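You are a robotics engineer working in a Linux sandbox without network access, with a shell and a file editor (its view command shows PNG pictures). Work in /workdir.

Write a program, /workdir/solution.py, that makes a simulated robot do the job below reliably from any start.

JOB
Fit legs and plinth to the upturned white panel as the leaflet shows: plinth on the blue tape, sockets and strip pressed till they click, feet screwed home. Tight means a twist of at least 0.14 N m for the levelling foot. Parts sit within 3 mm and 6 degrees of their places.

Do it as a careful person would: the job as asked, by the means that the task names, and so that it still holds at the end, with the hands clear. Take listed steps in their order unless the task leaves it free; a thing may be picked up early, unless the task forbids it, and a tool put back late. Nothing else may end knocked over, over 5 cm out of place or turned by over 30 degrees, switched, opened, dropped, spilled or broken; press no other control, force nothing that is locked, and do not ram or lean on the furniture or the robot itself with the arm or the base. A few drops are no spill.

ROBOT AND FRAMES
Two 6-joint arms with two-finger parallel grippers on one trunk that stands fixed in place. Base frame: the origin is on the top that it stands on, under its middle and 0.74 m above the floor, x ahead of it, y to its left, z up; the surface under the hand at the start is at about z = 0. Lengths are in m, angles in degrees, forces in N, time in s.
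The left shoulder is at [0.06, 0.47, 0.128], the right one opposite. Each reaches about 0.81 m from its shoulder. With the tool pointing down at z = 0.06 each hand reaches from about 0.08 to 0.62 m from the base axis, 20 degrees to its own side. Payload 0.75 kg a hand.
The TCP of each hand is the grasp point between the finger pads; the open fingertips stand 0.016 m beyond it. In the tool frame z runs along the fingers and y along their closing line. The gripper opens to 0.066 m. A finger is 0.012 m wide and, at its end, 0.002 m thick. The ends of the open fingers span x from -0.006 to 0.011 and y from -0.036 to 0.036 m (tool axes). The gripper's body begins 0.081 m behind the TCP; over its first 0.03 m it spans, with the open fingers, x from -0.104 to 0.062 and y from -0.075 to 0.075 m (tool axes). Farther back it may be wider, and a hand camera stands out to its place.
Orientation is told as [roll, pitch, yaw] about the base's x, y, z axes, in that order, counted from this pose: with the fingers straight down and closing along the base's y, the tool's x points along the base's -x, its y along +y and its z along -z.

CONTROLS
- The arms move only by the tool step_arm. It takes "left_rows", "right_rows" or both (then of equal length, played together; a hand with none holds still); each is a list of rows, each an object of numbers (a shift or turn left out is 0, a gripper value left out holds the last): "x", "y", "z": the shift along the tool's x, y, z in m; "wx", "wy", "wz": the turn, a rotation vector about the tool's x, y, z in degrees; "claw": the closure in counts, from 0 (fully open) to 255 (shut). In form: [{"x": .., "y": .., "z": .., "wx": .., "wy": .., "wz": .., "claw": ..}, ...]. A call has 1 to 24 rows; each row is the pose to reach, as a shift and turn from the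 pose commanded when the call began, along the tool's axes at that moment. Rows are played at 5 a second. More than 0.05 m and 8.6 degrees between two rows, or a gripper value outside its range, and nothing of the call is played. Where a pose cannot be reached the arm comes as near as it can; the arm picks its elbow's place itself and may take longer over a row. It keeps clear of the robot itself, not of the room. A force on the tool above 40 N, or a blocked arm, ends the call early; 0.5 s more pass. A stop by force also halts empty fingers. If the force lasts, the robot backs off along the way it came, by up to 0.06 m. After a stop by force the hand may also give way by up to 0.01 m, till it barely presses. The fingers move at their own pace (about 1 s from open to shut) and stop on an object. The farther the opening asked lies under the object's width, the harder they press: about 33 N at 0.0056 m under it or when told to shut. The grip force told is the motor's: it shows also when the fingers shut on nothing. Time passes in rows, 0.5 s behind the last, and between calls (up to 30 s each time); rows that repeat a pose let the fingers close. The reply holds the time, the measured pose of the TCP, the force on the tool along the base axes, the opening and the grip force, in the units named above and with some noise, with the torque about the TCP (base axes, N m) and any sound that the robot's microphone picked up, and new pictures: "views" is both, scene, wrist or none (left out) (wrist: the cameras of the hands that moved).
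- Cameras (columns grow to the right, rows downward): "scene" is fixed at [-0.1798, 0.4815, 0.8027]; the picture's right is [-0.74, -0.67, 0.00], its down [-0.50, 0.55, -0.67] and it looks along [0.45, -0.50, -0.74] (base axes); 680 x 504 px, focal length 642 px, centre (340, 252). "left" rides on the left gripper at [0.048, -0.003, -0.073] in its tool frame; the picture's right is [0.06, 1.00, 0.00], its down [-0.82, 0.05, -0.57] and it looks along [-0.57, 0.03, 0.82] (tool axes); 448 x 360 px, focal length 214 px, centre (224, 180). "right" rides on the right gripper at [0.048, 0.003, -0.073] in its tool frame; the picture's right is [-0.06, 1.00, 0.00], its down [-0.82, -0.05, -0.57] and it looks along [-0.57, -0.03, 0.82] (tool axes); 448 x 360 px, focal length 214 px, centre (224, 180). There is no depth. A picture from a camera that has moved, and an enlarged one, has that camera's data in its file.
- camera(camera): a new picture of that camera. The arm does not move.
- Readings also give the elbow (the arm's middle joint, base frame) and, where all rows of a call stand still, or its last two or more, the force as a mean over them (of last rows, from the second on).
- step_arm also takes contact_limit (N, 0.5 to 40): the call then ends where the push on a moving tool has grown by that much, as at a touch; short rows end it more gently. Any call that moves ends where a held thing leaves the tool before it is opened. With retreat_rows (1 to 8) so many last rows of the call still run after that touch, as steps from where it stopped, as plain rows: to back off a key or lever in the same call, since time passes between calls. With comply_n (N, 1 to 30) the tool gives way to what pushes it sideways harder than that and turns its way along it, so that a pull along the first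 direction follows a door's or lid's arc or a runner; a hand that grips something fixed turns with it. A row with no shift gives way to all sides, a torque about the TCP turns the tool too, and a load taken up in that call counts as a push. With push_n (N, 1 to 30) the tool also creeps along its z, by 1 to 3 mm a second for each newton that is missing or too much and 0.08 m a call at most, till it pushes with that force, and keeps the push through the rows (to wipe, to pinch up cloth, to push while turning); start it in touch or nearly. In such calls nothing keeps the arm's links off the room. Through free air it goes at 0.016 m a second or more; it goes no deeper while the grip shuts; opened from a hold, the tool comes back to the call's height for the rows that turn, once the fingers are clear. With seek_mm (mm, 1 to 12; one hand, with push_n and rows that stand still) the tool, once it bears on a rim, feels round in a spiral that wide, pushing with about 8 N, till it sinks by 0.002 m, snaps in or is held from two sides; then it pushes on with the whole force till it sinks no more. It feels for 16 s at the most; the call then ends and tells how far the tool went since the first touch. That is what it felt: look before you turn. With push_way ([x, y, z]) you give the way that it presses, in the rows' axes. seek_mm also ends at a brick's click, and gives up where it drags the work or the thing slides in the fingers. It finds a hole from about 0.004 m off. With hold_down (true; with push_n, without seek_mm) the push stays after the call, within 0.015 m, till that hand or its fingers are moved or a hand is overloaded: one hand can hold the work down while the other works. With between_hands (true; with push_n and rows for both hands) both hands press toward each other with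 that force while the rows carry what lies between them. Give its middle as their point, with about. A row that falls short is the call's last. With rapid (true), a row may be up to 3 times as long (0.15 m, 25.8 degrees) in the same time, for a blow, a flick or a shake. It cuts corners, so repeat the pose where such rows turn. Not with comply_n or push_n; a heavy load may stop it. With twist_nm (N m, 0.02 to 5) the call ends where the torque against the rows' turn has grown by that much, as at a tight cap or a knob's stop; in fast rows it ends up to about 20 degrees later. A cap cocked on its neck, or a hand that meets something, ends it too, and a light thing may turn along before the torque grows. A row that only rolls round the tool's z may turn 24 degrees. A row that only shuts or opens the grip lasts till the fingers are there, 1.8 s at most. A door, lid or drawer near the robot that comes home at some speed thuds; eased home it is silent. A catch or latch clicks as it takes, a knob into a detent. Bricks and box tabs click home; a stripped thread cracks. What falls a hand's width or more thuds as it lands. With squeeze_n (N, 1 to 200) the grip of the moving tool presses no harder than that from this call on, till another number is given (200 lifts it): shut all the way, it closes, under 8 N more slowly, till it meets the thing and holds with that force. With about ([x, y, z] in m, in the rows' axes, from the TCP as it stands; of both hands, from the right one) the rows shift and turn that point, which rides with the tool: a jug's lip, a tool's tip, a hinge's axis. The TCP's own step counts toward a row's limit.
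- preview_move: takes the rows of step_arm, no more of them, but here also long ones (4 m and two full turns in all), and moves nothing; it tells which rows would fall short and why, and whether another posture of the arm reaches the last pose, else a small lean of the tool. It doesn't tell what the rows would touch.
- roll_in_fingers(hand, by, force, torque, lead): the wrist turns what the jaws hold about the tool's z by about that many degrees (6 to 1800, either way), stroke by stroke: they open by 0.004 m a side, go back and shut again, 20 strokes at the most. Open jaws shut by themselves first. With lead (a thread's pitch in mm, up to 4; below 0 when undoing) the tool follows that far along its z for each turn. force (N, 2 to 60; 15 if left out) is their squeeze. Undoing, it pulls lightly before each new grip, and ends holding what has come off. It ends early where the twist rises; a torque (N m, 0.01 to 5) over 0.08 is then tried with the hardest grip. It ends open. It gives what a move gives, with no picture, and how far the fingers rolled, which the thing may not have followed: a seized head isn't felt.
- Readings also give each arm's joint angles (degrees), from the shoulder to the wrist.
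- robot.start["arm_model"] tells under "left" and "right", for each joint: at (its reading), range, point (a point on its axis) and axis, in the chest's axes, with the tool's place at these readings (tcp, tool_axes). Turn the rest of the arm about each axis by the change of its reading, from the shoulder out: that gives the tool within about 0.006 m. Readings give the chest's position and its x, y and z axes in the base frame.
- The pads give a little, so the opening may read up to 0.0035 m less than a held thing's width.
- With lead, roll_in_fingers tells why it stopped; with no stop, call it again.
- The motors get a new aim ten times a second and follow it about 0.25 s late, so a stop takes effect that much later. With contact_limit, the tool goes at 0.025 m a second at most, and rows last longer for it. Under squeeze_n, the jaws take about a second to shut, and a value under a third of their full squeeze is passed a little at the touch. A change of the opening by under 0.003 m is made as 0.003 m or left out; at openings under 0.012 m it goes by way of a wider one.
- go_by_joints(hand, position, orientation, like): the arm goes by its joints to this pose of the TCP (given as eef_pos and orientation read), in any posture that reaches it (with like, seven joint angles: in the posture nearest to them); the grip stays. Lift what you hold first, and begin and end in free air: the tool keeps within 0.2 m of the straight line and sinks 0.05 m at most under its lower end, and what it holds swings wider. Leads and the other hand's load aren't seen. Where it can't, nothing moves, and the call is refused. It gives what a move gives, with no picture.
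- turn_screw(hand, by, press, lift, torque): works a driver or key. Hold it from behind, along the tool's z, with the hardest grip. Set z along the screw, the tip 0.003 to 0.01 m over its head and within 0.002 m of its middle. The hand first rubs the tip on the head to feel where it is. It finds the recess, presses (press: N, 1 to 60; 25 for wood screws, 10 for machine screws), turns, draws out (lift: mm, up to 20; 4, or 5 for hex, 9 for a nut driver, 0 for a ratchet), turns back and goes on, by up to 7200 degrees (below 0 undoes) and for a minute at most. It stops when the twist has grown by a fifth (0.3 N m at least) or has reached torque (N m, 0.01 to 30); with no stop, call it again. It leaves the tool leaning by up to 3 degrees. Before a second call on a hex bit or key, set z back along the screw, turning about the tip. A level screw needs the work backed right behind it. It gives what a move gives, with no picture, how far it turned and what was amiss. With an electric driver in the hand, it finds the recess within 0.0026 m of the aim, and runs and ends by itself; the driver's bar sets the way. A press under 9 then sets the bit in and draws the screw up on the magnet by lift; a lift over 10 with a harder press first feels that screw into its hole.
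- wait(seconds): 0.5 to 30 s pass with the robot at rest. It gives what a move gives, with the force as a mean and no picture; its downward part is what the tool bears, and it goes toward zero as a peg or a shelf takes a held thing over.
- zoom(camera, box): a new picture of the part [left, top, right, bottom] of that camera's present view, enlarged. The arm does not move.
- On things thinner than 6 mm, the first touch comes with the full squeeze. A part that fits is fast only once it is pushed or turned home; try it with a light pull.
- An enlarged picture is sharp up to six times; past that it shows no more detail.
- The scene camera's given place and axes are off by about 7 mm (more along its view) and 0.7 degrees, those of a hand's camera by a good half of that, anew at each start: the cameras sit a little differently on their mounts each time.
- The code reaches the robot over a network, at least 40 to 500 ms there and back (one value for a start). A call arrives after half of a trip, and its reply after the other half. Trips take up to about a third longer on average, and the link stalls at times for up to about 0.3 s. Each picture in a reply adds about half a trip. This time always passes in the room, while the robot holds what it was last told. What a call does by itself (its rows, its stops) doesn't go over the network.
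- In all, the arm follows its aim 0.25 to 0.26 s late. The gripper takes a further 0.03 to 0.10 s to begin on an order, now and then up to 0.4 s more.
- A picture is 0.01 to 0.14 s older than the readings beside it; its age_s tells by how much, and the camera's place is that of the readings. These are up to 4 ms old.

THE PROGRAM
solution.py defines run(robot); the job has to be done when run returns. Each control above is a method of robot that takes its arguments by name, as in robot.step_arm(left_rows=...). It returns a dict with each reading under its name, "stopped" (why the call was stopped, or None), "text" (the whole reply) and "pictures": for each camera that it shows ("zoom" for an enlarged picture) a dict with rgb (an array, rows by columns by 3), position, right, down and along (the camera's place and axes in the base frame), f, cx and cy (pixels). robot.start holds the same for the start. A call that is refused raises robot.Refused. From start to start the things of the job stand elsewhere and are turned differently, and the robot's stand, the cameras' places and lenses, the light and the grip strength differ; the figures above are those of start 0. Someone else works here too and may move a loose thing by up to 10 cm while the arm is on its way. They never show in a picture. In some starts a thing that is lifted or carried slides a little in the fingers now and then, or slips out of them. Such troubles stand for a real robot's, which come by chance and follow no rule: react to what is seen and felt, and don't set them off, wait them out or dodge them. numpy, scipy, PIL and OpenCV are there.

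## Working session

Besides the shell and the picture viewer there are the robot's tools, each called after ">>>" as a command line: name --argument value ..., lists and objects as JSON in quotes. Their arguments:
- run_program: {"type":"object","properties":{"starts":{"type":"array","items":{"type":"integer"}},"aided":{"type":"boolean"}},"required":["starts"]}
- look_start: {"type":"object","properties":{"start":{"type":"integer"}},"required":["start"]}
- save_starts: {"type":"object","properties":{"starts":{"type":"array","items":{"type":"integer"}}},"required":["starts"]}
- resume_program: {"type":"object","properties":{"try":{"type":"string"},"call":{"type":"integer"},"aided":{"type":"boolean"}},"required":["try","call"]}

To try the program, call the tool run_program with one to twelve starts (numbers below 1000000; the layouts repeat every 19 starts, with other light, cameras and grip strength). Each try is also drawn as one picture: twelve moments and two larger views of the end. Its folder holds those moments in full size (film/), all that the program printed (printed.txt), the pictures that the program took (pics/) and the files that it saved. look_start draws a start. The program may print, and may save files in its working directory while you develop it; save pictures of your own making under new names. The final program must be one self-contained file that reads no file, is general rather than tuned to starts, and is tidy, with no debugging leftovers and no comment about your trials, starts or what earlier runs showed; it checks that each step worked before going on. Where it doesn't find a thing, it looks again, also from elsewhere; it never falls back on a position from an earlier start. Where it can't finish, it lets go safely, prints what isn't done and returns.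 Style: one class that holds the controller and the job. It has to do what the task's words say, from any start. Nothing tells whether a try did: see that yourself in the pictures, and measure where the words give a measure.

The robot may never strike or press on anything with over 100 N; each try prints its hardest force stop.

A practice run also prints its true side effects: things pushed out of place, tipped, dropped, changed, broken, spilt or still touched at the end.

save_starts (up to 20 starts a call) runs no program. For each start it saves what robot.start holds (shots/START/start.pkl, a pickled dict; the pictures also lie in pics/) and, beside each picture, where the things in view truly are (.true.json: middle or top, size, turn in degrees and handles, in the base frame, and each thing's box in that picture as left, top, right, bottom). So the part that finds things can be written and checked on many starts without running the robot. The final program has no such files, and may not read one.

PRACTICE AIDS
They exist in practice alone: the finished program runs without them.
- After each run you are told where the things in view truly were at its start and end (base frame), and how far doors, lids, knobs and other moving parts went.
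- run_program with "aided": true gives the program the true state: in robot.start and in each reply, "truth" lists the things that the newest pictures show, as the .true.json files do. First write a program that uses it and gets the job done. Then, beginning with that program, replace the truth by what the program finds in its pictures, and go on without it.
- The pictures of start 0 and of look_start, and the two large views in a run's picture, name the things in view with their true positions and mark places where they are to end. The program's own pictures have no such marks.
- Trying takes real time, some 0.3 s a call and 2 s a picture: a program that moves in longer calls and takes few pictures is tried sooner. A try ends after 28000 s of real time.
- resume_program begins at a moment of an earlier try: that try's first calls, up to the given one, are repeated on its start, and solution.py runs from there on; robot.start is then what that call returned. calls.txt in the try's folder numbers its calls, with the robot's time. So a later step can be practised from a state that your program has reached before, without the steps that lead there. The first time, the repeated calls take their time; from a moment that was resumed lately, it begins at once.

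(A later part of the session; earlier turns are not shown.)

```bash
cd /workdir && cat src/f_3plan.py src/f_4pick.py src/f_5fit.py src/f_6job.py
```

```text
    # ------------------------------------------------------------ planning

    def near_slot(self, part, slots, height):
        """The slot in which a loose part stands, or over which it stands by less than height."""
        for slot in slots:
            offset = inv(self.panel @ slot.place) @ part.T
            if np.linalg.norm(offset[:2, 3]) < 0.3 * part.kind.radius and -5 * MM < offset[2, 3] < height \
                    and offset[2, 2] > 0.9:
                return slot
        return None

    def stopovers(self, kind, maps):
        """Resting poses on free, flat spots where a part can be set down to be taken anew."""
        on_panel = apply(self.panel, box(range(-100, 101, 20), range(-100, 101, 20), (0,)) * MM)
        spots = np.vstack([on_panel, np.c_[self.bare_spots, 0 * self.bare_spots[:, 0]]])
        spots = spots[np.abs(headroom(maps[3], spots) + MARGINS[3] * MM) < MM]
        chosen = []
        for spot in spots[np.argsort(np.linalg.norm((spots - self.panel[:3, 3]) * [1, 1, 0], axis=1))]:
            if len(chosen) < 16 and all(np.linalg.norm(spot - other) > 0.035 for other in chosen):
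                chosen.append(spot)
        yaw, poses = np.arctan2(self.panel[1, 0], self.panel[0, 0]), []
        for rest in kind.rests:
            turns = np.arange(0, 360 / turns_alike(kind, rest), 30) * DEG + yaw
            for spot, turn in product(chosen, turns):
                T = pose(spot, rot(2, turn)) @ rest
                points = apply(T, kind.skin)
                level = abs(points[:, 2].min() - spot[2]) < MM
                points[:, 2] = spot[2] + MARGINS[1] * MM
                if level and np.abs(headroom(maps[1], points)).max() < MM:
                    poses.append(T)
        return np.array(poses).reshape(-1, 4, 4)

    def moves_for(self, part, slots, detour):
        """The first moves that take a part to one of the slots, by way of stopovers if detour."""
        kind, maps, arms = part.kind, self.maps(part), list(self.arms.values())
        lift = max(LIFT, slots[0].rise) if self.near_slot(part, slots, 0.1) else LIFT
        targets = np.vstack([self.panel @ slot.place @ kind.symmetries for slot in slots])
        owners = [slot for slot in slots for _ in kind.symmetries]
        costs = np.array([grasp_costs(arm, kind, targets, slots[0].rise, maps) for arm in arms])
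        if detour:
            stops = self.stopovers(kind, maps)
            there = np.array([grasp_costs(arm, kind, stops, LIFT, maps) for arm in arms])
            onward = costs.min(1)
            for _ in range(3):
                remaining = (there + onward[:, None]).min((0, 2))[:, None] + DETOUR_COST
                onward = np.minimum(onward, (there + remaining).min(1))
            costs = np.hstack([costs, there + remaining])
            targets, owners = np.vstack([targets, stops]), owners + [None] * len(stops)
        costs += 4 * np.linalg.norm(targets[:, :2, 3] - part.T[:2, 3], axis=1)[:, None]
        costs = costs + np.array([grasp_costs(arm, kind, part.T[None], lift, maps) for arm in arms])
        costs += np.random.default_rng(self.surveys).random((2, 1, len(kind.grasps))) * min(self.setbacks, 3)
        return [Record(cost=costs[a, t, g], arm=arms[a], part=part, grasp=kind.grasps[g], width=kind.widths[g],
                       lift=lift, target=targets[t], slot=owners[t], turn=kind.symmetries[t % len(kind.symmetries)])
                for a, t, g in zip(*np.unravel_index(np.argsort(costs, axis=None)[:3], costs.shape))
                if np.isfinite(costs[a, t, g])]

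    def next_move(self, slots):
        """The cheapest move toward filling one of the slots."""
        parts = [part for part in self.parts if part.kind is slots[0].kind and not part.slot]
        moves = [move for part in parts for move in self.moves_for(part, slots, False)]
        if not any(move.cost < DETOUR_COST for move in moves):
            moves = [move for part in parts for move in self.moves_for(part, slots, True)]
        return min(moves, key=lambda move: move.cost, default=None)

    # ------------------------------------------------------------ handling

    def neighbours(self, part):
        """The other parts that could hide some of this one."""
        return [(other.kind, other.T) for other in self.parts if other is not part
                and np.linalg.norm(other.T[:3, 3] - part.T[:3, 3]) < 0.08 + part.kind.radius + other.kind.radius]

    def open_to(self, arm, opening, **options):
        self.play(arm, [arm.aim] * 2, opening, **options)

    def reach_for(self, move):
        """Looks at a part from above it, and brings the open fingers round it."""
        arm, part = move.arm, move.part
        for other in self.arms.values():
            if other is not arm:
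                self.park(other)
        self.travel(arm, backed(part.T @ move.grasp, 40 * MM), move.width + 2 * PLAY)
        found = examine([self.look(arm)], part.kind, part.T, self.neighbours(part), (4, 2.5, 1.5, 1), 12)
        self.note("pick look", merit=found.merit, moved=diff(part.T, found.T)) #DEV
        if found.merit < 0.35:
            raise RuntimeError("the %s is not where it was" % part.kind.name)
        part.T = found.T
        hold = part.T @ move.grasp
        self.glide(arm, backed(hold, 15 * MM), move.width + PLAY)
        self.align(arm, backed(hold, 15 * MM), PINCH, 2.5)
        self.glide(arm, hold, pace=6 * MM)
        self.align(arm, hold, PINCH, 1)

    def pick(self, move):
        """Takes a part and lifts it."""
        arm, part = move.arm, move.part
        self.reach_for(move)
        self.open_to(arm, 0, squeeze_n=200)
        self.note("gripped", width=arm.width, miss=diff(part.T @ move.grasp, self.tool(arm))) #DEV
        if not -5 * MM < arm.width - move.width < 3 * MM:
            self.release(arm, move.width)
            self.forget(part)
            raise RuntimeError("the fingers missed the %s" % part.kind.name)
        arm.load, arm.grip, arm.origin = part, arm.width, part.T
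        arm.grasp = arm.taken = inv(part.T) @ self.tool(arm)
        self.glide(arm, lifted(self.tool(arm), move.lift), pace=8 * MM)

    def release(self, arm, width):
        """Opens the fingers a little and draws them back."""
        arm.load = None
        self.open_to(arm, width + PLAY)
        self.glide(arm, backed(self.tool(arm), 40 * MM))

    def held(self, arm):
        """Where the part in a hand is."""
        return self.tool(arm) @ inv(arm.grasp)

    def set_down(self, arm, target):
        """Lays the held part on a free spot."""
        part = arm.load
        self.travel(arm, lifted(target, LIFT) @ arm.grasp)
        self.check_grasp(arm, self.look(arm))
        self.glide(arm, lifted(target, 4 * MM) @ arm.grasp, pace=6 * MM)
        self.align(arm, lifted(target, 4 * MM) @ arm.grasp, PINCH, 1.5)
        self.sink(arm, self.held(arm)[2, 3] - target[2, 3] + 2 * MM)
        part.T = pose((self.held(arm) - target)[:3, 3] * [1, 1, 0]) @ target
        self.release(arm, arm.grip)

    def check_grasp(self, arm, view):
        """Measures how the part sits in the fingers, which is as it was taken unless it has slid."""
        part, pivot = arm.load, arm.taken @ pose(PINCH)
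        firm, slid = (best_fit([view], part.kind, view.tool @ inv(arm.taken), moved_spread(pivot, sigma), reaches)
                      for sigma, reaches in ((spread((1, 0.5, 0.7), (0.4, 0.25, 0.7)), (2, 1.2, 0.8)),
                                             (spread((3, 0.5, 3), (0.7, 5, 1)), (4, 3, 2, 1.2, 0.8))))
        self.note("grasp", firm=firm.support, n=firm.seen, d=diff(arm.taken, inv(firm.T) @ view.tool), slid=slid.support, e=diff(arm.taken, inv(slid.T) @ view.tool)) #DEV
        part.T = slid.T if slid.support > firm.support + 0.12 else firm.T
        arm.grasp = inv(part.T) @ view.tool
        if part.T is slid.T:
            arm.taken = arm.grasp
        view.items = [(part.kind, part.T)] #DEV

    # ------------------------------------------------------------ fitting

    def filling(self, slot):
        """The part that sits in a slot, if any."""
        return next((part for part in self.parts if part.slot is slot), None)

    def assembly(self):
        """The panel with the sockets fitted so far, as one solid."""
        return union([(PANEL, np.eye(4))] + [(SOCKET, slot.place) for slot in SOCKETS if self.filling(slot)])

    def shift_panel(self, T):
        """Takes over where the panel lies on the table, with everything on it."""
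        flat = lifted(upright(T), PANEL_TOP - T[2, 3])
        for part in self.parts:
            if part.slot:
                part.T = flat @ inv(self.panel) @ part.T
        self.panel = flat

    def check_panel(self, view, sigma, reaches):
        """Measures where the panel has slid to."""
        others = [(part.kind, part.T) for part in self.parts if not (part.slot and part.kind is SOCKET)]
        found = fit([view], self.assembly(), self.panel, sigma, reaches, others)
        self.note("panel", support=found.support, n=found.seen, off=diff(self.panel, found.T)) #DEV
        view.items = getattr(view, "items", []) + [(self.assembly(), found.T)] #DEV
        if found.seen > 40 and found.support < 0.38:
            raise RuntimeError("the panel is not where it was")
        self.shift_panel(found.T)

    def sight(self, move, sigma, reaches):
        """Measures the held part, the panel and the host in one picture; returns where the part is to end."""
        view, slot = self.look(move.arm), move.slot
        self.check_grasp(move.arm, view)
        self.check_panel(view, sigma, reaches)
        base = self.panel
        if slot.host:
            host = self.filling(slot.host)
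            found = best_fit([view], host.kind, host.T, slot.host.slack, (2, 1.2, 0.8), self.neighbours(host), 4)
            if found.seen > 12 and found.support > 0.4:
                host.T = found.T
            base = host.T @ inv(slot.host.place)
            view.items.append((host.kind, found.T)) #DEV
            self.note("host", support=found.support, n=found.seen, off=diff(self.panel @ lifted(slot.place, slot.depth), base @ lifted(slot.place, slot.depth))) #DEV
        return lifted(upright(base @ lifted(slot.place, slot.depth)), -slot.depth) @ move.turn

    def height(self, arm, target):
        """How far the held part is above where it is to end."""
        return self.held(arm)[2, 3] - target[2, 3]

    def enter(self, move, target):
        """Starts the held part into its place; if it meets a rim, looks again and tries beside it."""
        arm, slot = move.arm, move.slot
        self.glide(arm, lifted(target, slot.depth + 5 * MM) @ arm.grasp, pace=8 * MM)
        for trial, shift in enumerate(TRIALS):
            if trial or slot.host is not PLINTHS[0]:
                target = self.sight(move, spread(0.7, 0.15), (2, 1.5, 1))
            mouth = lifted(target, slot.depth) @ pose(1.4 * slot.play * np.r_[shift, 0])
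            self.align(arm, mouth @ arm.grasp, inv(arm.grasp)[:3, 3], 0.2 + 0.25 * slot.play / MM,
                       slot.kind.lever, True)
            self.rep("hover", arm, target) #DEV
            for depth in (4 * MM, 7 * MM):
                self.sink(arm, self.height(arm, mouth) + depth)
                self.rep("sunk", arm, target) #DEV
                if self.height(arm, mouth) < -3 * MM:
                    return lifted(mouth, -slot.depth)
            self.sink(arm, -5 * MM)
        raise RuntimeError("the %s does not go in" % slot.kind.name)

    def hang(self, move, target):
        """Lowers the plinth outside the collars, leans it on their tongues, and starts its runners on them."""
        arm = move.arm

        def at(along, inward, height):
            return target @ pose(np.array([along, inward, height]) * MM) @ arm.grasp

        self.glide(arm, at(0, -3, move.slot.rise / MM), pace=8 * MM)
        for along, inward in ((0, 1.5), (0, 3), (3, 2), (-3, 2)):
            self.glide(arm, at(along, -3, 54), pace=8 * MM)
            self.align(arm, at(along, -3, 54), PINCH, 0.8, PLINTH.lever)
            for way in ((-3, 32), (inward, 31), (inward, 10)):
                self.glide(arm, at(along, *way), pace=4 * MM)
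                self.rep("hang", arm, target) #DEV
            if self.height(arm, target) < 16 * MM:
                return target
            self.glide(arm, at(along, -3, 32), pace=6 * MM)
        self.glide(arm, at(0, -3, move.slot.rise / MM), pace=8 * MM)
        raise RuntimeError("the plinth does not go on the collars")

    def bear_down(self, arm, q, force):
        """Aims at joint angles, with the deflections added that make the fingers push straight down."""
        J = jacobian(arm, q + arm.offset)
        rise = J[2] + np.cross(J[3:].T, tool_at(arm, q)[:3, :3] @ PINCH)[:, 2]
        return self.play(arm, np.linspace(arm.aim, q - friction(arm, q)[0] - force * rise / STIFFNESS, 4)[1:])

    def click(self, arm):
        """Presses ever harder till a click is heard; returns whether one was."""
        q = arm.q
        for force in range(12, 38, 5):
            stop = self.bear_down(arm, q, force)
            self.rep("press %d" % force, arm, arm.load.T) #DEV
            if self.clicked or stop:
                break
        self.bear_down(arm, arm.q, 0)
        return self.clicked

    def turning_move(self, foot):
        """The most upright grasp on a foot, at the start of the longest stroke that the wrist is free to roll."""
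        head, heights = foot.T[:3, 3] + 10 * MM * UP, self.maps(foot)[2]
        upper = (HAND + HAND_SLIDE * FULL_OPENING)[HAND[:, 2] < -20 * MM]
        arms = sorted(self.arms.values(), key=lambda arm: np.linalg.norm(head - arm.shoulder))
        for lean, arm, span in product(range(0, 19, 3), arms, (144, 72, 40)):
            heading = np.arctan2(*(head - arm.shoulder)[1::-1]) / DEG
            tool = backed(tool_pose(head, heading, lean), 9 * MM)
            for middle in sorted(range(-120, 121, 10), key=abs) if lean * span < 700 else ():
                tools = tool @ pose(R=rot(2, (middle + np.linspace(-span, span, 15) / 2) * DEG))
                q = joints_for(arm, np.array([tools, backed(tools, 40 * MM)]))
                if (strain(arm, q) < 1.5).all() and headroom(heights, apply(tools, upper)).min() > 0:
                    return Record(arm=arm, part=foot, grasp=inv(foot.T) @ tools[0], width=FOOT.widths[0],
                                  stroke=span * DEG)
        raise RuntimeError("there is no room to turn a foot")

    def roll(self, arm, angle, pace, opening, **options):
        """Sets the fingers, and then turns the last joint alone to an angle, by pace degrees a row."""
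        angles = np.linspace(arm.aim[5], angle, int(abs(angle - arm.aim[5]) / (pace * DEG)) + 2)
        self.play(arm, [np.r_[arm.aim[:5], a] for a in np.r_[angles[0], angles]], opening, **options)

    def tighten(self, arm, end):
        """Bears on a foot, so that the panel stays, and turns it on in small steps.

        The twist shows in how far the wrist lags. Returns whether the foot got tight before the stroke's end.
        """
        self.open_to(arm, 0, squeeze_n=200)
        self.bear_down(arm, arm.q, 15)
        twists, tight = np.zeros(1), False
        while arm.q[5] < end and not tight:
            self.play(arm, [np.r_[arm.aim[:5], arm.q[5] + 1.6 * TWIST / STIFFNESS[5]]] * 2)
            twists = np.r_[twists, (arm.aim - arm.q)[5] * STIFFNESS[5]]
            tight = twists[-2:].mean() > TWIST or (twists > 0.75 * TWIST).sum() > 10
            self.note("tighten", q=float(arm.q[5] / DEG), twist=twists[-1], M=self.reply[arm.name + "_torque"][2], F=arm.force, width=arm.width) #DEV
        self.bear_down(arm, arm.q, 0)
        return tight

    def screw(self, foot, slot):
        """Runs a foot down in a grip so light that it would slip at the seat, and then tightens it."""
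        move = self.turning_move(foot)
        self.note("turning", arm=move.arm.name, stroke=move.stroke / DEG, lean=float(np.arccos(-(foot.T @ move.grasp)[2, 2].clip(-1, 1)) / DEG)) #DEV
        self.reach_for(move)
        arm, tight = move.arm, False
        start, running = arm.aim[5], FREE_TURNS * 2 * np.pi
        seated = self.tool(arm)[2, 3] - (foot.T - self.panel @ slot.place)[2, 3]
        for _ in range(int((FREE_TURNS + 1.2) * 2 * np.pi / move.stroke) + 1):
            turn = min(running, move.stroke)
            self.roll(arm, start + turn, 15, 0, squeeze_n=8)
            self.note("turned", left=(running - turn) / DEG, lag=float((arm.aim - arm.q)[5] / DEG), F=arm.force, width=arm.width, z=float(self.tool(arm)[2, 3] - seated) * 1000) #DEV
            if abs(arm.width - move.width) > 4 * MM:
                break
            running -= turn
            tight = running == 0 and self.tighten(arm, start + move.stroke)
            if tight:
                break
            self.roll(arm, start, 22, move.width + PLAY)
            excess = self.tool(arm)[2, 3] - seated - PITCH * running / (2 * np.pi)
            if excess > 2 * MM:
                self.sink(arm, excess)
        self.release(arm, move.width)
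        if not tight:
            raise RuntimeError("a foot does not get tight")
        foot.T = lifted(foot.T, (self.panel @ slot.place - foot.T)[2, 3])
        self.inspect(arm, foot, slot)

    def inspect(self, arm, part, slot):
        """Looks whether a part that was let go sits in its slot."""
        part.slot, view = slot, self.look(arm)
        self.check_panel(view, spread((2, 2, 0.5), (0.1, 0.1, 0.7)), (4, 2.5, 1.5, 1))
        found = best_fit([view], part.kind, part.T, 4 * slot.slack, (3, 2, 1.2, 0.8), self.neighbours(part), 4)
        view.items.append((part.kind, found.T)) #DEV
        self.note("sits", support=found.support, n=found.seen, off=diff(self.panel @ slot.place, found.T)) #DEV
        part.T, offset = found.T, inv(self.panel @ slot.place) @ found.T
        astray = np.linalg.norm(offset[:3, 3]) > 2.8 * MM or offset[2, 2] < np.cos(5 * DEG)
        if not slot.clicks and found.seen > 20 and (astray or found.support < 0.35):
            part.slot = None
            raise RuntimeError("the %s does not sit in its place" % part.kind.name)

    def install(self, move):
        """Fits the held part to its slot and lets go; a foot is only stood in its leg.

        A part at the panel's front would hide what it goes on, so that is sighted from beside it.
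        """
        arm, part, slot = move.arm, move.part, move.slot
        vantage = lifted(move.target, slot.rise)
        if PLINTHS[0] is slot or PLINTHS[0] is slot.host:
            across = self.panel[:3, 1]
            vantage = pose(0.03 * np.sign(across @ (arm.shoulder - vantage[:3, 3])) * across) @ vantage
        self.travel(arm, vantage @ arm.grasp, above=max(0.02, 0.05 + slot.depth + 0.012 - slot.rise))
        target = self.sight(move, spread((3, 3, 0.5), (0.1, 0.1, 1)), (6, 4, 2.5, 1.5, 1))
        self.clicked = False
        target = self.hang(move, target) if part.kind is PLINTH else self.enter(move, target)
        if part.kind is FOOT:
            self.sink(arm, self.height(arm, target) - THREAD)
            part.T = lifted(target, THREAD)
            self.release(arm, arm.grip)
            return
        self.glide(arm, lifted(target, -2 * MM) @ arm.grasp, pace=5 * MM)
        self.rep("down", arm, target) #DEV
        part.T = target #DEV
        home = self.click(arm) if slot.clicks else self.height(arm, target) < 2.5 * MM
        part.T = target @ inv(move.turn) if home else self.held(arm)
        self.release(arm, arm.grip)
        if not home:
            raise RuntimeError("the %s does not go home" % part.kind.name)
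        self.inspect(arm, part, slot)

    # ------------------------------------------------------------ the job

    def vacant(self, slots):
        return [slot for slot in slots if not self.filling(slot)]

    def advance(self, slots):
        """Makes one move toward filling the slots."""
        for part in self.parts:
            if slots[0].kind is FOOT and part.kind is FOOT and not part.slot:
                slot = self.near_slot(part, slots, THREAD + 4 * MM)
                if slot:
                    self.screw(part, slot)
                    return
        move = self.next_move(slots)
        if move is None:
            raise RuntimeError("no %s can be reached" % slots[0].kind.name)
        self.note("MOVE " + move.part.kind.name, cost=float(move.cost), arm=move.arm.name, at=move.part.T[:3, 3] * 1000, to=move.target[:3, 3] * 1000, stop=move.slot is None) #DEV
        self.pick(move)
        if move.slot:
            self.install(move)
        else:
            self.set_down(move.arm, move.target)

    def free_hands(self):
        """Puts back whatever a hand still holds."""
        for arm in self.arms.values():
            self.jump(arm, arm.q)
            if arm.load:
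                self.set_down(arm, arm.origin)

    def fill_one(self, slots):
        """Fills one of the slots, taking stock anew after each setback; returns whether it did."""
        self.setbacks = 0
        for _ in range(PATIENCE):
            try:
                if self.unsure:
                    self.free_hands()
                    self.take_stock(slots)
                    if len(self.parts) < sum(kind.count for kind in KINDS):
                        self.take_stock(slots)
                    self.unsure = False
                    self.checkpoint() #DEV
                self.advance(slots)
                self.checkpoint() #DEV
            except (RuntimeError, ValueError, self.robot.Refused) as setback:
                print("Setback:", setback)
                self.note("SETBACK", why=traceback.format_exc()[-600:]) #DEV
                self.unsure, self.setbacks = True, self.setbacks + 1
                self.checkpoint() #DEV
            if len(self.vacant(slots)) < len(slots):
                return True
            if self.setbacks > 5: break #DEV
        return False

    def finish(self):
        """Lets go, takes the hands clear, and tells what is not done."""
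        for _ in range(3):
            try:
                self.free_hands()
                for arm in self.arms.values():
                    self.park(arm)
                break
            except (RuntimeError, ValueError, self.robot.Refused) as setback:
                print("Setback:", setback)
        missing = ["%d x %s" % (len(self.vacant(step)), step[0].kind.name) for step in STEPS if self.vacant(step)]
        print("Not fitted: " + ", ".join(missing) if missing else "All parts are fitted.")

    def work(self):
        """Takes the leaflet's steps in their order, as far as they can be done."""
        for step in STEPS:
            while self.vacant(step) and self.fill_one(self.vacant(step)):
                pass
            if self.vacant(step):
                break
        self.finish()
```

```bash
cd /workdir && cat src/x_dev.py src/y_exp.py; cat tmp/dl.py tmp/v.py tmp/ed.py
```

```text
import pickle, base64, zlib, traceback, time, io
np.set_printoptions(precision=1, suppress=True, linewidth=200)
U = np.array([1e3, 1e3, 1e3, 1 / DEG, 1 / DEG, 1 / DEG])
SHARED = {k.name: k for k in KINDS}
SHARED.update({"slot%d_%d" % (i, j): s for i, st in enumerate(STEPS) for j, s in enumerate(st)}, panel=PANEL)


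def dumps(x):
    f = io.BytesIO(); p = pickle.Pickler(f); ids = {id(v): k for k, v in SHARED.items()}
    p.persistent_id = lambda o: ids.get(id(o)); p.dump(x); return f.getvalue()


def loads(b):
    u = pickle.Unpickler(io.BytesIO(b)); u.persistent_load = SHARED.get; return u.load()


class Counter:
    def __init__(s, robot, n):
        s._r, s.n, s.start, s.Refused = robot, n, robot.start, robot.Refused

    def __getattr__(s, name):
        def f(**k):
            s.n += 1
            return getattr(s._r, name)(**k)
        return f


class Dev(Assembler):
    def __init__(s, robot, state=None):
        if state:
            s.__dict__.update(loads(zlib.decompress(base64.b64decode(state))))
            s.robot = Counter(robot, s.n)
            for k, v in dict(clicked=False, unsure=False, surveys=1, setbacks=0).items(): s.__dict__.setdefault(k, v)
            if "left_eef_pos" in robot.start: s.read(robot.start)
        else:
            Assembler.__init__(s, Counter(robot, 0))
        s.log, s.views, s.reply, s.truth = [], [], robot.start, {}

    def note(s, what, **k):
        out = []
        for a, v in k.items():
            if isinstance(v, np.ndarray): v = v * U if v.shape == (6,) else v
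            elif isinstance(v, float): v = round(v * 1000, 1) if a in ("width", "h", "gap") else round(v, 2)
            out.append("%s=%s" % (a, v))
        with open("notes.txt", "a") as f: print("[%d %.0fs] %s" % (s.robot.n, s.reply.get("time", 0) or 0, what), *out, file=f)

    def call(s, control, **k):
        stop = Assembler.call(s, control, **k); r = s.reply
        extra = [l for l in r["text"].split("\n") if not l.startswith(("left_", "right_", "time", "chest", "left joints", "right joints"))]
        extra = [l for l in extra if not l.startswith("stops so far")]
        if control == "camera": return stop
        if stop or extra: s.note(control, stop=stop, text=extra)
        s.log.append((s.robot.n, control, k, {a: v for a, v in r.items() if a not in ("pictures", "text")}, {h: (a.q, a.aim) for h, a in s.arms.items()}))
        return stop

    def make_view(s, arm, picture):
        v = Assembler.make_view(s, arm, picture); v.rgb = picture["rgb"]; v.n = s.robot.n
        v.state = (getattr(s, "panel", None), [(p.kind, p.T, p.slot) for p in s.parts], arm.load and arm.load.kind, arm.grasp)
        s.views.append(v); return v

    def align(s, arm, goal, point, tol, *a, **k):
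        n = s.robot.n
        miss = Assembler.align(s, arm, goal, point, tol, *a, **k)
        if tol < 1: s.note("align", miss=float(miss * 1000), nudges=s.robot.n - n)
        return miss

    def rep(s, w, arm, target):
        s.note(w, at=diff(target, s.held(arm)), F=arm.force, width=arm.width)

    def checkpoint(s):
        s.n = s.robot.n
        d = {k: v for k, v in s.__dict__.items() if k not in ("robot", "log", "views", "reply", "truth", "found")}
        open("state_%04d.pkl" % s.n, "wb").write(dumps(d)); s.note("checkpoint")

    def save(s):
        for v in s.views: v.smooth = v.light = v.tones = None
        open("log.pkl", "wb").write(dumps((s.log, s.views)))


def run(robot):
    s = Dev(robot, globals().get("STATE"))
    try:
        experiment(s)
    except Exception:
        print(traceback.format_exc())
    s.save()


def experiment(s):
    s.work()
exec(open('/workdir/tmp/lib.py').read())
exec(open('/workdir/src/x_dev.py').read())
def load(run):
    log,views=loads(open(f'/workdir/runs/{run}/log.pkl','rb').read())
    for v in views: develop(v,v.rgb)
    return log,views
def state(run,n=None):
    f=sorted(glob.glob(f'/workdir/runs/{run}/state_*.pkl'))[-1] if n is None else f'/workdir/runs/{run}/state_{n:04d}.pkl'
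    A=Assembler.__new__(Assembler); A.__dict__.update(loads(open(f,'rb').read())); A.note=lambda *a,**k:None; return A
def shown(v,scale=1,gamma=1,r=None):
    items=getattr(v,'items',None)
    if items is None: items=[(k,T) for k,T,s in v.state[1]]+([(PANEL,v.state[0])] if v.state[0] is not None else [])
    im=draw(v,items,scale,gamma,r or int(8+3*scale)); cv2.putText(im,str(v.n),(4,16),0,0.6,(255,255,0),2); return im
exec(open('tmp/dl.py').read())
run=sys.argv[1]; log,views=load(run); ns=[int(a) for a in sys.argv[3:]]; sc=float(sys.argv[2])
vs=[v for v in views if v.n in ns]
tile([shown(v,sc,0.7) for v in vs],min(len(vs),2 if sc>1.2 else 3))
def sub(f,a,b):
    f='/workdir/src/'+f
    s=open(f).read(); assert s.count(a)==1,(f,a,s.count(a)); open(f,'w').write(s.replace(a,b))
```

>>> run_program --starts '[1,2,4,6,11,15,17,18]' --aided true

```text
start 1: the program did not end by itself; ended at 1213 s after 638 calls; force stops 0; side effects: none; picture: runs/023_start1/film.png
truly, at the start (base frame, m): slim unit floor panel middle [0.309, -0.052, 0.009], turned -177.0 degrees; square leg middle [0.303, 0.183, 0.06], turned -91.0 degrees; square leg middle [0.302, -0.243, 0.06], turned -92.0 degrees; square leg middle [0.304, 0.267, 0.06], turned -91.0 degrees; square leg middle [0.298, -0.327, 0.06], turned -92.0 degrees; red plinth collar middle [0.445, -0.249, 0.031], turned -92.0 degrees; red plinth collar middle [0.442, -0.333, 0.031], turned -92.0 degrees; notched green plinth middle [0.329, -0.418, 0.066], turned -2.0 degrees; vent grille middle [0.448, 0.223, 0.045], turned -91.0 degrees; leg socket middle [0.192, 0.126, 0.018], turned 155.0 degrees; levelling foot middle [0.375, 0.129, 0.014], turned 160.0 degrees; leg socket middle [0.167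, -0.244, 0.018], turned -110.0 degrees; levelling foot middle [0.372, -0.246, 0.021], turned -92.0 degrees; leg socket middle [0.234, 0.268, 0.031], turned -91.0 degrees; levelling foot middle [0.374, 0.266, 0.021], turned -91.0 degrees; leg socket middle [0.228, -0.324, 0.031], turned -92.0 degrees
truly, at the end (base frame, m): slim unit floor panel middle [0.308, -0.055, 0.009], turned -178.0 degrees; square leg middle [0.216, 0.012, 0.064], turned -89.0 degrees; square leg middle [0.221, -0.128, 0.064], turned 1.0 degrees; square leg middle [0.396, 0.018, 0.064], turned -177.0 degrees; square leg middle [0.401, -0.122, 0.064], turned -88.0 degrees; red plinth collar middle [0.216, 0.018, 0.055], turned -179.0 degrees; red plinth collar middle [0.396, 0.024, 0.055], turned -177.0 degrees; notched green plinth middle [0.329, -0.418, 0.066], turned -2.0 degrees; leg socket middle [0.396, 0.018, 0.027], turned 3.0 degrees; levelling foot middle [0.396, 0.018, 0.1], turned -168.0 degrees; leg socket middle [0.401, -0.122, 0.027], turned -177.0 degrees; levelling foot middle [0.401, -0.122, 0.1], turned -80.0 degrees; leg socket middle [0.216, 0.012, 0.027], turned -178.0 degrees; levelling foot middle [0.216, 0.012, 0.1], turned -123.0 degrees; leg socket middle [0.221, -0.128, 0.027], turned -178.0 degrees; levelling foot middle [0.221, -0.128, 0.101], turned -77.0 degrees
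Setback: the plinth is not where it was

start 2: the program ran to its end; ended at 1397 s after 700 calls; force stops 0; side effects: none; picture: runs/023_start2/film.png
truly, at the start (base frame, m): slim unit floor panel middle [0.358, 0.01, 0.009], turned 90.0 degrees; square leg middle [0.3, 0.229, 0.06], turned -89.0 degrees; square leg middle [0.307, -0.181, 0.06], turned -89.0 degrees; square leg middle [0.298, 0.313, 0.06], turned -89.0 degrees; square leg middle [0.308, -0.265, 0.06], turned -89.0 degrees; red plinth collar middle [0.451, -0.18, 0.031], turned -89.0 degrees; red plinth collar middle [0.452, -0.264, 0.031], turned -89.0 degrees; notched green plinth middle [0.344, -0.355, 0.066], turned 1.0 degrees; vent grille middle [0.444, 0.274, 0.045], turned -89.0 degrees; leg socket middle [0.23, 0.227, 0.031], turned -89.0 degrees; levelling foot middle [0.37, 0.23, 0.021], turned -89.0 degrees; leg socket middle [0.237, -0.182, 0.031], turned -89.0 degrees; levelling foot middle [0.377, -0.181, 0.021], turned -89.0 degrees; leg socket middle [0.228, 0.311, 0.031], turned -89.0 degrees; levelling foot middle [0.368, 0.314, 0.021], turned -89.0 degrees; leg socket middle [0.238, -0.266, 0.031], turned -89.0 degrees
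truly, at the end (base frame, m): slim unit floor panel middle [0.357, 0.012, 0.009], turned 91.0 degrees; square leg middle [0.285, 0.101, 0.064], turned -90.0 degrees; square leg middle [0.289, -0.079, 0.064], turned -90.0 degrees; square leg middle [0.425, 0.104, 0.064], turned -177.0 degrees; square leg middle [0.429, -0.076, 0.064], turned 93.0 degrees; red plinth collar middle [0.435, -0.076, 0.055], turned 95.0 degrees; red plinth collar middle [0.432, 0.105, 0.055], turned 95.0 degrees; notched green plinth middle [0.463, 0.017, 0.062], turned 91.0 degrees; vent grille middle [0.467, 0.017, 0.083], turned -89.0 degrees; leg socket middle [0.285, 0.101, 0.027], turned -89.0 degrees; levelling foot middle [0.425, 0.104, 0.101], turned -119.0 degrees; leg socket middle [0.289, -0.079, 0.027], turned -89.0 degrees; levelling foot middle [0.429, -0.076, 0.1], turned -71.0 degrees; leg socket middle [0.425, 0.104, 0.027], turned -89.0 degrees; levelling foot middle [0.285, 0.101, 0.1], turned -127.0 degrees; leg socket middle [0.429, -0.076, 0.027], turned -89.0 degrees
Setback: no leg can be reached
All parts are fitted.

start 4: the program ran to its end; ended at 1876 s after 834 calls; force stops 0; side effects: none; picture: runs/023_start4/film.png
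truly, at the start (base frame, m): slim unit floor panel middle [0.352, -0.047, 0.009], turned -90.0 degrees; square leg middle [0.312, 0.174, 0.06], turned -83.0 degrees; square leg middle [0.313, -0.239, 0.06], turned -90.0 degrees; square leg middle [0.301, 0.257, 0.06], turned -83.0 degrees; square leg middle [0.313, -0.323, 0.06], turned -90.0 degrees; red plinth collar middle [0.457, -0.239, 0.031], turned -90.0 degrees; red plinth collar middle [0.456, -0.323, 0.031], turned -90.0 degrees; notched green plinth middle [0.348, -0.413, 0.066], turned 0.0 degrees; vent grille middle [0.45, 0.233, 0.045], turned -83.0 degrees; leg socket middle [0.242, 0.165, 0.031], turned -83.0 degrees; levelling foot middle [0.381, 0.182, 0.021], turned -83.0 degrees; levelling foot middle [0.383, -0.239, 0.021], turned -90.0 degrees; leg socket middle [0.232, 0.248, 0.031], turned -83.0 degrees; levelling foot middle [0.371, 0.266, 0.021], turned -83.0 degrees; leg socket middle [0.174, -0.264, 0.019], turned 11.0 degrees; levelling foot middle [0.383, -0.323, 0.021], turned -90.0 degrees
truly, at the end (base frame, m): slim unit floor panel middle [0.347, -0.046, 0.009], turned -91.0 degrees; square leg middle [0.279, 0.045, 0.064], turned -91.0 degrees; square leg middle [0.277, -0.135, 0.064], turned -91.0 degrees; square leg middle [0.418, 0.044, 0.064], turned -91.0 degrees; square leg middle [0.416, -0.137, 0.064], turned -2.0 degrees; red plinth collar middle [0.271, -0.135, 0.055], turned -91.0 degrees; notched green plinth middle [0.243, -0.044, 0.062], turned -91.0 degrees; vent grille middle [0.239, -0.043, 0.083], turned -91.0 degrees; levelling foot middle [0.279, 0.045, 0.101], turned -133.0 degrees; leg socket middle [0.276, -0.135, 0.027], turned -91.0 degrees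; leg socket middle [0.418, 0.043, 0.027], turned -91.0 degrees; levelling foot middle [0.418, 0.044, 0.1], turned -115.0 degrees; leg socket middle [0.416, -0.136, 0.027], turned -91.0 degrees; levelling foot middle [0.277, -0.135, 0.1], turned -85.0 degrees; plinth sealing strip middle [0.239, -0.044, 0.107], turned -91.0 degrees; pink polishing cloth middle [0.378, 0.508, 0.016], its own corners [[0.252, 0.471, 0.002], [0.348, 0.525, 0.001], [0.47, 0.617, 0.001], [0.434, 0.442, 0.001]], 24% lying open
Setback: the plinth is not where it was
Setback: the plinth is not where it was
Setback: the grille does not sit in its place
All parts are fitted.

start 6: the program ran to its end; ended at 2311 s after 822 calls; force stops 0; side effects: none; picture: runs/023_start6/film.png
truly, at the start (base frame, m): slim unit floor panel middle [0.346, -0.028, 0.009], turned 93.0 degrees; square leg middle [0.323, 0.169, 0.06], turned -89.0 degrees; square leg middle [0.315, -0.232, 0.06], turned -90.0 degrees; square leg middle [0.323, 0.253, 0.06], turned -89.0 degrees; square leg middle [0.315, -0.316, 0.06], turned -90.0 degrees; red plinth collar middle [0.458, -0.232, 0.031], turned -90.0 degrees; red plinth collar middle [0.458, -0.316, 0.031], turned -90.0 degrees; notched green plinth middle [0.35, -0.406, 0.066], turned 0.0 degrees; vent grille middle [0.468, 0.212, 0.045], turned -89.0 degrees; leg socket middle [0.253, 0.168, 0.031], turned -89.0 degrees; levelling foot middle [0.393, 0.17, 0.021], turned -89.0 degrees; leg socket middle [0.171, -0.222, 0.019], turned -66.0 degrees; levelling foot middle [0.385, -0.232, 0.021], turned -90.0 degrees; leg socket middle [0.253, 0.252, 0.031], turned -89.0 degrees; levelling foot middle [0.393, 0.254, 0.021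], turned -89.0 degrees; leg socket middle [0.172, -0.294, 0.018], turned 78.0 degrees
truly, at the end (base frame, m): slim unit floor panel middle [0.344, -0.028, 0.009], turned 92.0 degrees; square leg middle [0.271, 0.059, 0.064], turned -89.0 degrees; square leg middle [0.278, -0.12, 0.064], turned 1.0 degrees; square leg middle [0.411, 0.065, 0.064], turned -179.0 degrees; square leg middle [0.418, -0.115, 0.064], turned -88.0 degrees; red plinth collar middle [0.424, -0.115, 0.055], turned 92.0 degrees; red plinth collar middle [0.417, 0.065, 0.055], turned 91.0 degrees; notched green plinth middle [0.35, -0.406, 0.066], turned 0.0 degrees; vent grille middle [0.468, 0.212, 0.045], turned -89.0 degrees; levelling foot middle [0.411, 0.065, 0.101], turned -108.0 degrees; leg socket middle [0.278, -0.12, 0.027], turned -88.0 degrees; levelling foot middle [0.418, -0.115, 0.1], turned -70.0 degrees; leg socket middle [0.411, 0.065, 0.027], turned -88.0 degrees; levelling foot middle [0.271, 0.059, 0.1], turned -113.0 degrees; leg socket middle [0.417, -0.115, 0.027], turned -88.0 degrees; levelling foot middle [0.278, -0.12, 0.1], turned 6.0 degrees
Setback: the plinth is not where it was
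Setback: the plinth is not where it was
Setback: the plinth is not where it was
Setback: the plinth is not where it was
Setback: the plinth is not where it was
Setback: the plinth is not where it was
Not fitted: 1 x plinth, 1 x grille, 1 x strip

start 11: the program ran to its end; ended at 1398 s after 688 calls; force stops 0; side effects: none; picture: runs/023_start11/film.png
truly, at the start (base frame, m): slim unit floor panel middle [0.279, -0.02, 0.009], turned 175.0 degrees; square leg middle [0.303, 0.171, 0.06], turned -92.0 degrees; square leg middle [0.323, -0.231, 0.06], turned -90.0 degrees; square leg middle [0.306, 0.255, 0.06], turned -92.0 degrees; square leg middle [0.323, -0.315, 0.06], turned -90.0 degrees; red plinth collar middle [0.467, -0.231, 0.031], turned -90.0 degrees; red plinth collar middle [0.467, -0.315, 0.031], turned -90.0 degrees; notched green plinth middle [0.358, -0.405, 0.066], turned 0.0 degrees; vent grille middle [0.449, 0.208, 0.045], turned -92.0 degrees; leg socket middle [0.233, 0.173, 0.031], turned -92.0 degrees; levelling foot middle [0.373, 0.168, 0.021], turned -92.0 degrees; leg socket middle [0.253, -0.231, 0.031], turned -90.0 degrees; levelling foot middle [0.393, -0.231, 0.021], turned -90.0 degrees; leg socket middle [0.236, 0.257, 0.031], turned -92.0 degrees; levelling foot middle [0.376, 0.252, 0.021], turned -92.0 degrees; leg socket middle [0.168, -0.322, 0.019], turned 115.0 degrees
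truly, at the end (base frame, m): slim unit floor panel middle [0.278, -0.021, 0.009], turned 175.0 degrees; square leg middle [0.374, 0.041, 0.064], turned -97.0 degrees; square leg middle [0.362, -0.098, 0.064], turned -6.0 degrees; square leg middle [0.195, 0.057, 0.064], turned 173.0 degrees; square leg middle [0.183, -0.083, 0.064], turned -5.0 degrees; red plinth collar middle [0.196, 0.063, 0.055], turned 172.0 degrees; red plinth collar middle [0.375, 0.048, 0.055], turned 172.0 degrees; notched green plinth middle [0.29, 0.085, 0.062], turned 175.0 degrees; vent grille middle [0.29, 0.088, 0.083], turned -5.0 degrees; leg socket middle [0.195, 0.057, 0.027], turned 175.0 degrees; levelling foot middle [0.374, 0.041, 0.1], turned -130.0 degrees; leg socket middle [0.183, -0.083, 0.027], turned -5.0 degrees; levelling foot middle [0.362, -0.098, 0.1], turned -59.0 degrees; leg socket middle [0.374, 0.041, 0.027], turned 175.0 degrees; levelling foot middle [0.195, 0.057, 0.1], turned -116.0 degrees; leg socket middle [0.362, -0.098, 0.027], turned 175.0 degrees
Setback: the strip slipped out of the fingers
All parts are fitted.

start 15: the program ran to its end; ended at 1904 s after 883 calls; force stops 0; side effects: none; picture: runs/023_start15/film.png
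truly, at the start (base frame, m): slim unit floor panel middle [0.352, -0.019, 0.009], turned 177.0 degrees; square leg middle [0.315, 0.172, 0.06], turned -90.0 degrees; square leg middle [0.315, -0.232, 0.06], turned -90.0 degrees; square leg middle [0.315, 0.256, 0.06], turned -90.0 degrees; square leg middle [0.315, -0.316, 0.06], turned -90.0 degrees; red plinth collar middle [0.458, -0.232, 0.031], turned -90.0 degrees; red plinth collar middle [0.458, -0.316, 0.031], turned -90.0 degrees; notched green plinth middle [0.35, -0.406, 0.066], turned 0.0 degrees; vent grille middle [0.46, 0.214, 0.045], turned -90.0 degrees; leg socket middle [0.245, 0.172, 0.031], turned -90.0 degrees; levelling foot middle [0.385, 0.172, 0.021], turned -90.0 degrees; leg socket middle [0.165, -0.324, 0.019], turned 111.0 degrees; levelling foot middle [0.385, -0.232, 0.021], turned -90.0 degrees; leg socket middle [0.245, 0.256, 0.031], turned -90.0 degrees; levelling foot middle [0.385, 0.256, 0.021], turned -90.0 degrees; leg socket middle [0.245, -0.316, 0.031], turned -90.0 degrees
truly, at the end (base frame, m): slim unit floor panel middle [0.354, -0.018, 0.009], turned 175.0 degrees; square leg middle [0.27, 0.058, 0.064], turned -95.0 degrees; square leg middle [0.259, -0.081, 0.064], turned -6.0 degrees; square leg middle [0.45, 0.044, 0.064], turned -96.0 degrees; square leg middle [0.438, -0.095, 0.064], turned -5.0 degrees; red plinth collar middle [0.27, 0.065, 0.055], turned 175.0 degrees; red plinth collar middle [0.45, 0.05, 0.055], turned 175.0 degrees; notched green plinth middle [0.362, 0.088, 0.062], turned 175.0 degrees; vent grille middle [0.363, 0.091, 0.083], turned -5.0 degrees; leg socket middle [0.27, 0.059, 0.027], turned 175.0 degrees; levelling foot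 middle [0.27, 0.058, 0.1], turned -141.0 degrees; leg socket middle [0.259, -0.081, 0.027], turned 175.0 degrees; levelling foot middle [0.438, -0.095, 0.1], turned -81.0 degrees; leg socket middle [0.45, 0.044, 0.027], turned 175.0 degrees; levelling foot middle [0.45, 0.044, 0.1], turned -105.0 degrees; leg socket middle [0.438, -0.095, 0.027], turned 175.0 degrees
Setback: the collar is not where it was
Setback: a foot does not get tight
Setback: no strip can be reached
All parts are fitted.

start 17: the program ran to its end; ended at 235 s after 148 calls; force stops 0; side effects: leg socket3 is still touched; picture: runs/023_start17/film.png
truly, at the start (base frame, m): slim unit floor panel middle [0.348, -0.088, 0.009], turned -92.0 degrees; square leg middle [0.318, 0.125, 0.06], turned -90.0 degrees; square leg middle [0.315, -0.282, 0.06], turned -90.0 degrees; square leg middle [0.318, 0.209, 0.06], turned -90.0 degrees; square leg middle [0.315, -0.366, 0.06], turned -90.0 degrees; red plinth collar middle [0.458, -0.282, 0.031], turned -90.0 degrees; red plinth collar middle [0.458, -0.366, 0.031], turned -90.0 degrees; notched green plinth middle [0.35, -0.456, 0.066], turned 0.0 degrees; vent grille middle [0.463, 0.167, 0.045], turned -90.0 degrees; leg socket middle [0.248, 0.125, 0.031], turned -90.0 degrees; levelling foot middle [0.388, 0.125, 0.021], turned -90.0 degrees; leg socket middle [0.245, -0.282, 0.031], turned -90.0 degrees; levelling foot middle [0.385, -0.282, 0.021], turned -90.0 degrees; levelling foot middle [0.388, 0.209, 0.021], turned -90.0 degrees; leg socket middle [0.177, -0.375, 0.019], turned -115.0 degrees; levelling foot middle [0.385, -0.366, 0.021], turned -90.0 degrees
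truly, at the end (base frame, m): slim unit floor panel middle [0.346, -0.089, 0.009], turned -92.0 degrees; square leg middle [0.318, 0.125, 0.06], turned -90.0 degrees; square leg middle [0.315, -0.282, 0.06], turned -90.0 degrees; square leg middle [0.318, 0.209, 0.06], turned -90.0 degrees; square leg middle [0.315, -0.366, 0.06], turned -90.0 degrees; red plinth collar middle [0.458, -0.282, 0.031], turned -90.0 degrees; red plinth collar middle [0.458, -0.366, 0.031], turned -90.0 degrees; notched green plinth middle [0.35, -0.456, 0.066], turned 0.0 degrees; vent grille middle [0.463, 0.167, 0.045], turned -90.0 degrees; leg socket middle [0.28, 0.003, 0.027], turned -92.0 degrees; levelling foot middle [0.388, 0.125, 0.021], turned -90.0 degrees; leg socket middle [0.273, -0.176, 0.027], turned -92.0 degrees; levelling foot middle [0.385, -0.282, 0.021], turned -90.0 degrees; levelling foot middle [0.388, 0.209, 0.021], turned -90.0 degrees; leg socket middle [0.178, -0.375, 0.05], turned -115.0 degrees; levelling foot middle [0.385, -0.366, 0.021], turned -90.0 degrees
Setback: the right arm has no clear way
Setback: the right arm has no clear way
Setback: the right arm has no clear way
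Setback: the right arm has no clear way
Setback: the right arm has no clear way
Setback: the right arm has no clear way
Setback: the right arm has no clear way
Setback: the right arm has no clear way
Setback: the right arm has no clear way
Not fitted: 2 x socket, 4 x leg, 2 x collar, 4 x foot, 1 x plinth, 1 x grille, 1 x strip

start 18: the program did not end by itself; ended at 923 s after 475 calls; force stops 0; side effects: leg foot0 is still touched; picture: runs/023_start18/film.png
truly, at the start (base frame, m): slim unit floor panel middle [0.348, -0.021, 0.009], turned -90.0 degrees; square leg middle [0.315, 0.172, 0.06], turned -90.0 degrees; square leg middle [0.315, -0.232, 0.06], turned -90.0 degrees; square leg middle [0.315, 0.256, 0.06], turned -90.0 degrees; square leg middle [0.315, -0.316, 0.06], turned -90.0 degrees; red plinth collar middle [0.458, -0.232, 0.031], turned -90.0 degrees; red plinth collar middle [0.458, -0.316, 0.031], turned -90.0 degrees; notched green plinth middle [0.35, -0.406, 0.066], turned 0.0 degrees; vent grille middle [0.46, 0.214, 0.045], turned -90.0 degrees; leg socket middle [0.245, 0.172, 0.031], turned -90.0 degrees; levelling foot middle [0.385, 0.172, 0.021], turned -90.0 degrees; leg socket middle [0.173, -0.269, 0.018], turned 124.0 degrees; levelling foot middle [0.385, -0.232, 0.021], turned -90.0 degrees; leg socket middle [0.245, 0.256, 0.031], turned -90.0 degrees; levelling foot middle [0.385, 0.256, 0.021], turned -90.0 degrees; leg socket middle [0.167, -0.327, 0.019], turned -137.0 degrees
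truly, at the end (base frame, m): slim unit floor panel middle [0.345, -0.021, 0.009], turned -90.0 degrees; square leg middle [0.275, 0.069, 0.064], turned -90.0 degrees; square leg middle [0.275, -0.111, 0.064], turned -90.0 degrees; square leg middle [0.415, 0.069, 0.064], turned 180.0 degrees; square leg middle [0.415, -0.111, 0.064], turned -1.0 degrees; red plinth collar middle [0.268, -0.11, 0.055], turned -90.0 degrees; red plinth collar middle [0.268, 0.069, 0.055], turned -90.0 degrees; notched green plinth middle [0.35, -0.406, 0.066], turned 0.0 degrees; vent grille middle [0.46, 0.214, 0.045], turned -90.0 degrees; leg socket middle [0.275, 0.07, 0.027], turned -90.0 degrees; levelling foot middle [0.383, 0.172, 0.05], turned -90.0 degrees; leg socket middle [0.274, -0.11, 0.027], turned 90.0 degrees; levelling foot middle [0.415, -0.111, 0.101], turned -67.0 degrees; leg socket middle [0.415, 0.069, 0.027], turned -90.0 degrees; levelling foot middle [0.385, 0.256, 0.021], turned -90.0 degrees; leg socket middle [0.414, -0.111, 0.027], turned 89.0 degrees
Setback: the collar does not sit in its place
```

```bash
cd /workdir && for s in 1 18; do echo == $s; ls runs/023_start$s | head -50 | tr '\n' ' '; echo; cat runs/023_start$s/printed.txt | tail -20; grep -v -E "tighten|turned|checkpoint" runs/023_start$s/notes.txt | tail -25 | cut -c1-260; done
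```

```text
== 1
calls.txt film film.png notes.txt pics printed.txt solution.py state_0084.pkl state_0104.pkl state_0125.pkl state_0179.pkl state_0201.pkl state_0219.pkl state_0235.pkl state_0260.pkl state_0278.pkl state_0299.pkl state_0319.pkl state_0334.pkl state_0385.pkl state_0405.pkl state_0448.pkl state_0466.pkl state_0517.pkl state_0533.pkl state_0588.pkl state_0591.pkl 
Setback: the plinth is not where it was
[527 0s] panel support=0.7 n=119 off=[ 0.2  0.   0.1 -0.   0.  -0. ]
[527 0s] host support=0.91 n=54 off=[-0.8 -0.4 -0.2  0.2 -0.4  0.7]
[529 1001s] align miss=0.63 nudges=2
[529 1001s] hover at=[ 0.2  0.5 21.7 -0.2  0.   0.4] F=[ 1.  -1.8 -0.4] width=39.8
[530 1004s] sunk at=[-0.1  1.2  9.6  1.1  0.2  0.4] F=[ 0.8 -0.5 -2. ] width=39.8
[533 1009s] turning arm=left stroke=144.0 lean=3.0
[535 0s] pick look merit=0.73 moved=[-0.1 -0.5 -0.1 -0.   0.   2.3]
[588 0s] panel support=0.85 n=235 off=[-0.2 -0.3  0.1 -0.   0.  -0.1]
[588 0s] sits support=0.7 n=127 off=[  -0.5   -0.1    0.1   -0.     0.  -147. ]
[588 0s] MOVE plinth cost=3.89 arm=right at=[ 331.1 -418.8   22.7] to=[304.3  57.4  18. ] stop=False
[591 0s] pick look merit=0.0 moved=[0. 0. 0. 0. 0. 0.]
[591 0s] SETBACK why=Traceback (most recent call last):
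  File "solution.py", line 1638, in fill_one
    self.advance(slots)
    ~~~~~~~~~~~~^^^^^^^
  File "solution.py", line 1613, in advance
    self.pick(move)
    ~~~~~~~~~^^^^^^
  File "solution.py", line 1340, in pick
    self.reach_for(move)
    ~~~~~~~~~~~~~~^^^^^^
  File "solution.py", line 1329, in reach_for
    raise RuntimeError("the %s is not where it was" % part.kind.name)
RuntimeError: the plinth is not where it was

== 18
calls.txt film film.png notes.txt pics printed.txt solution.py state_0084.pkl state_0104.pkl state_0126.pkl state_0147.pkl state_0160.pkl state_0182.pkl state_0207.pkl state_0230.pkl state_0248.pkl state_0271.pkl state_0325.pkl state_0373.pkl state_0390.pkl state_0411.pkl state_0426.pkl state_0468.pkl 
Setback: the collar does not sit in its place
[406 751s] align miss=0.36 nudges=6
[406 751s] hover at=[ 0.2 -0.3 54.8 -0.1 -0.2 -0.2] F=[-1.  -3.3 -3.4] width=34.8
[407 752s] sunk at=[ 1.4 -0.9 49.4 -0.4 -0.8 -0.3] F=[ -3.1 -10.1  -4.4] width=34.8
[408 757s] down at=[ 0.6  0.3 -0.5  0.2  0.   0.1] F=[2.  5.4 1.3] width=34.8
[411 0s] panel support=0.79 n=277 off=[-0.1 -0.2  0.2 -0.   0.  -0. ]
[411 0s] sits support=0.93 n=126 off=[ 0.4 -0.7 -0.1  0.5  0.1  0.4]
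[411 0s] MOVE foot cost=0.5 arm=right at=[ 386.7 -226.8   22.1] to=[ 415.6 -105.4  101. ] stop=False
[413 0s] pick look merit=0.69 moved=[-0.1 -0.4  0.3 -0.   0.   0.5]
[416 776s] gripped width=39.7 miss=[-0.   0.2 -0.1 -0.  -0.1 -0.1]
[419 0s] grasp firm=0.64 n=92 d=[-0.5 -0.4 -0.4  0.1 -0.   0. ] slid=0.65 e=[-0.5 -0.4 -0.8  0.2  0.5  0.1]
[419 0s] panel support=0.72 n=125 off=[-0.2  0.   0.2 -0.   0.  -0.1]
[419 0s] host support=0.84 n=60 off=[-0.6  0.4 -0.1 -0.2 -0.4 -0.3]
[421 0s] grasp firm=0.62 n=92 d=[-0.6 -0.4 -0.4  0.1 -0.   0.1] slid=0.64 e=[-0.4 -0.4 -0.7  0.2  0.1  0.1]
[421 0s] panel support=0.78 n=85 off=[-0.  -0.2  0.2  0.  -0.  -0. ]
[421 0s] host support=0.98 n=6 off=[-0.6  0.4 -0.1 -0.2 -0.4 -0.3]
[422 786s] align miss=0.3 nudges=1
[422 786s] hover at=[-0.2  0.2 16.3  0.1  0.1 -0.1] F=[-2.6 -1.4 -2.8] width=39.7
[423 788s] sunk at=[-0.5 -0.1  9.7  0.   0.8 -0.1] F=[ 3.2  2.3 -0.1] width=39.7
[426 793s] turning arm=right stroke=144.0 lean=0.0
[428 0s] pick look merit=0.76 moved=[-0.3 -0.  -0.4 -0.  -0.  -3.4]
[468 0s] panel support=0.83 n=80 off=[ 0.   0.2  0.1  0.  -0.  -0. ]
[468 0s] sits support=0.6 n=123 off=[  0.3   0.3   0.2   0.4  -0.1 131.3]
[468 0s] MOVE foot cost=0.66 arm=left at=[383.  176.5  21.7] to=[414.3  74.5 101. ] stop=False
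[471 0s] pick look merit=0.8 moved=[-0.6  0.5  0.3  0.   0.   2.9]
[474 920s] gripped width=39.7 miss=[-0.7 -0.4 -0.8  0.1  0.1 -0.1]
```

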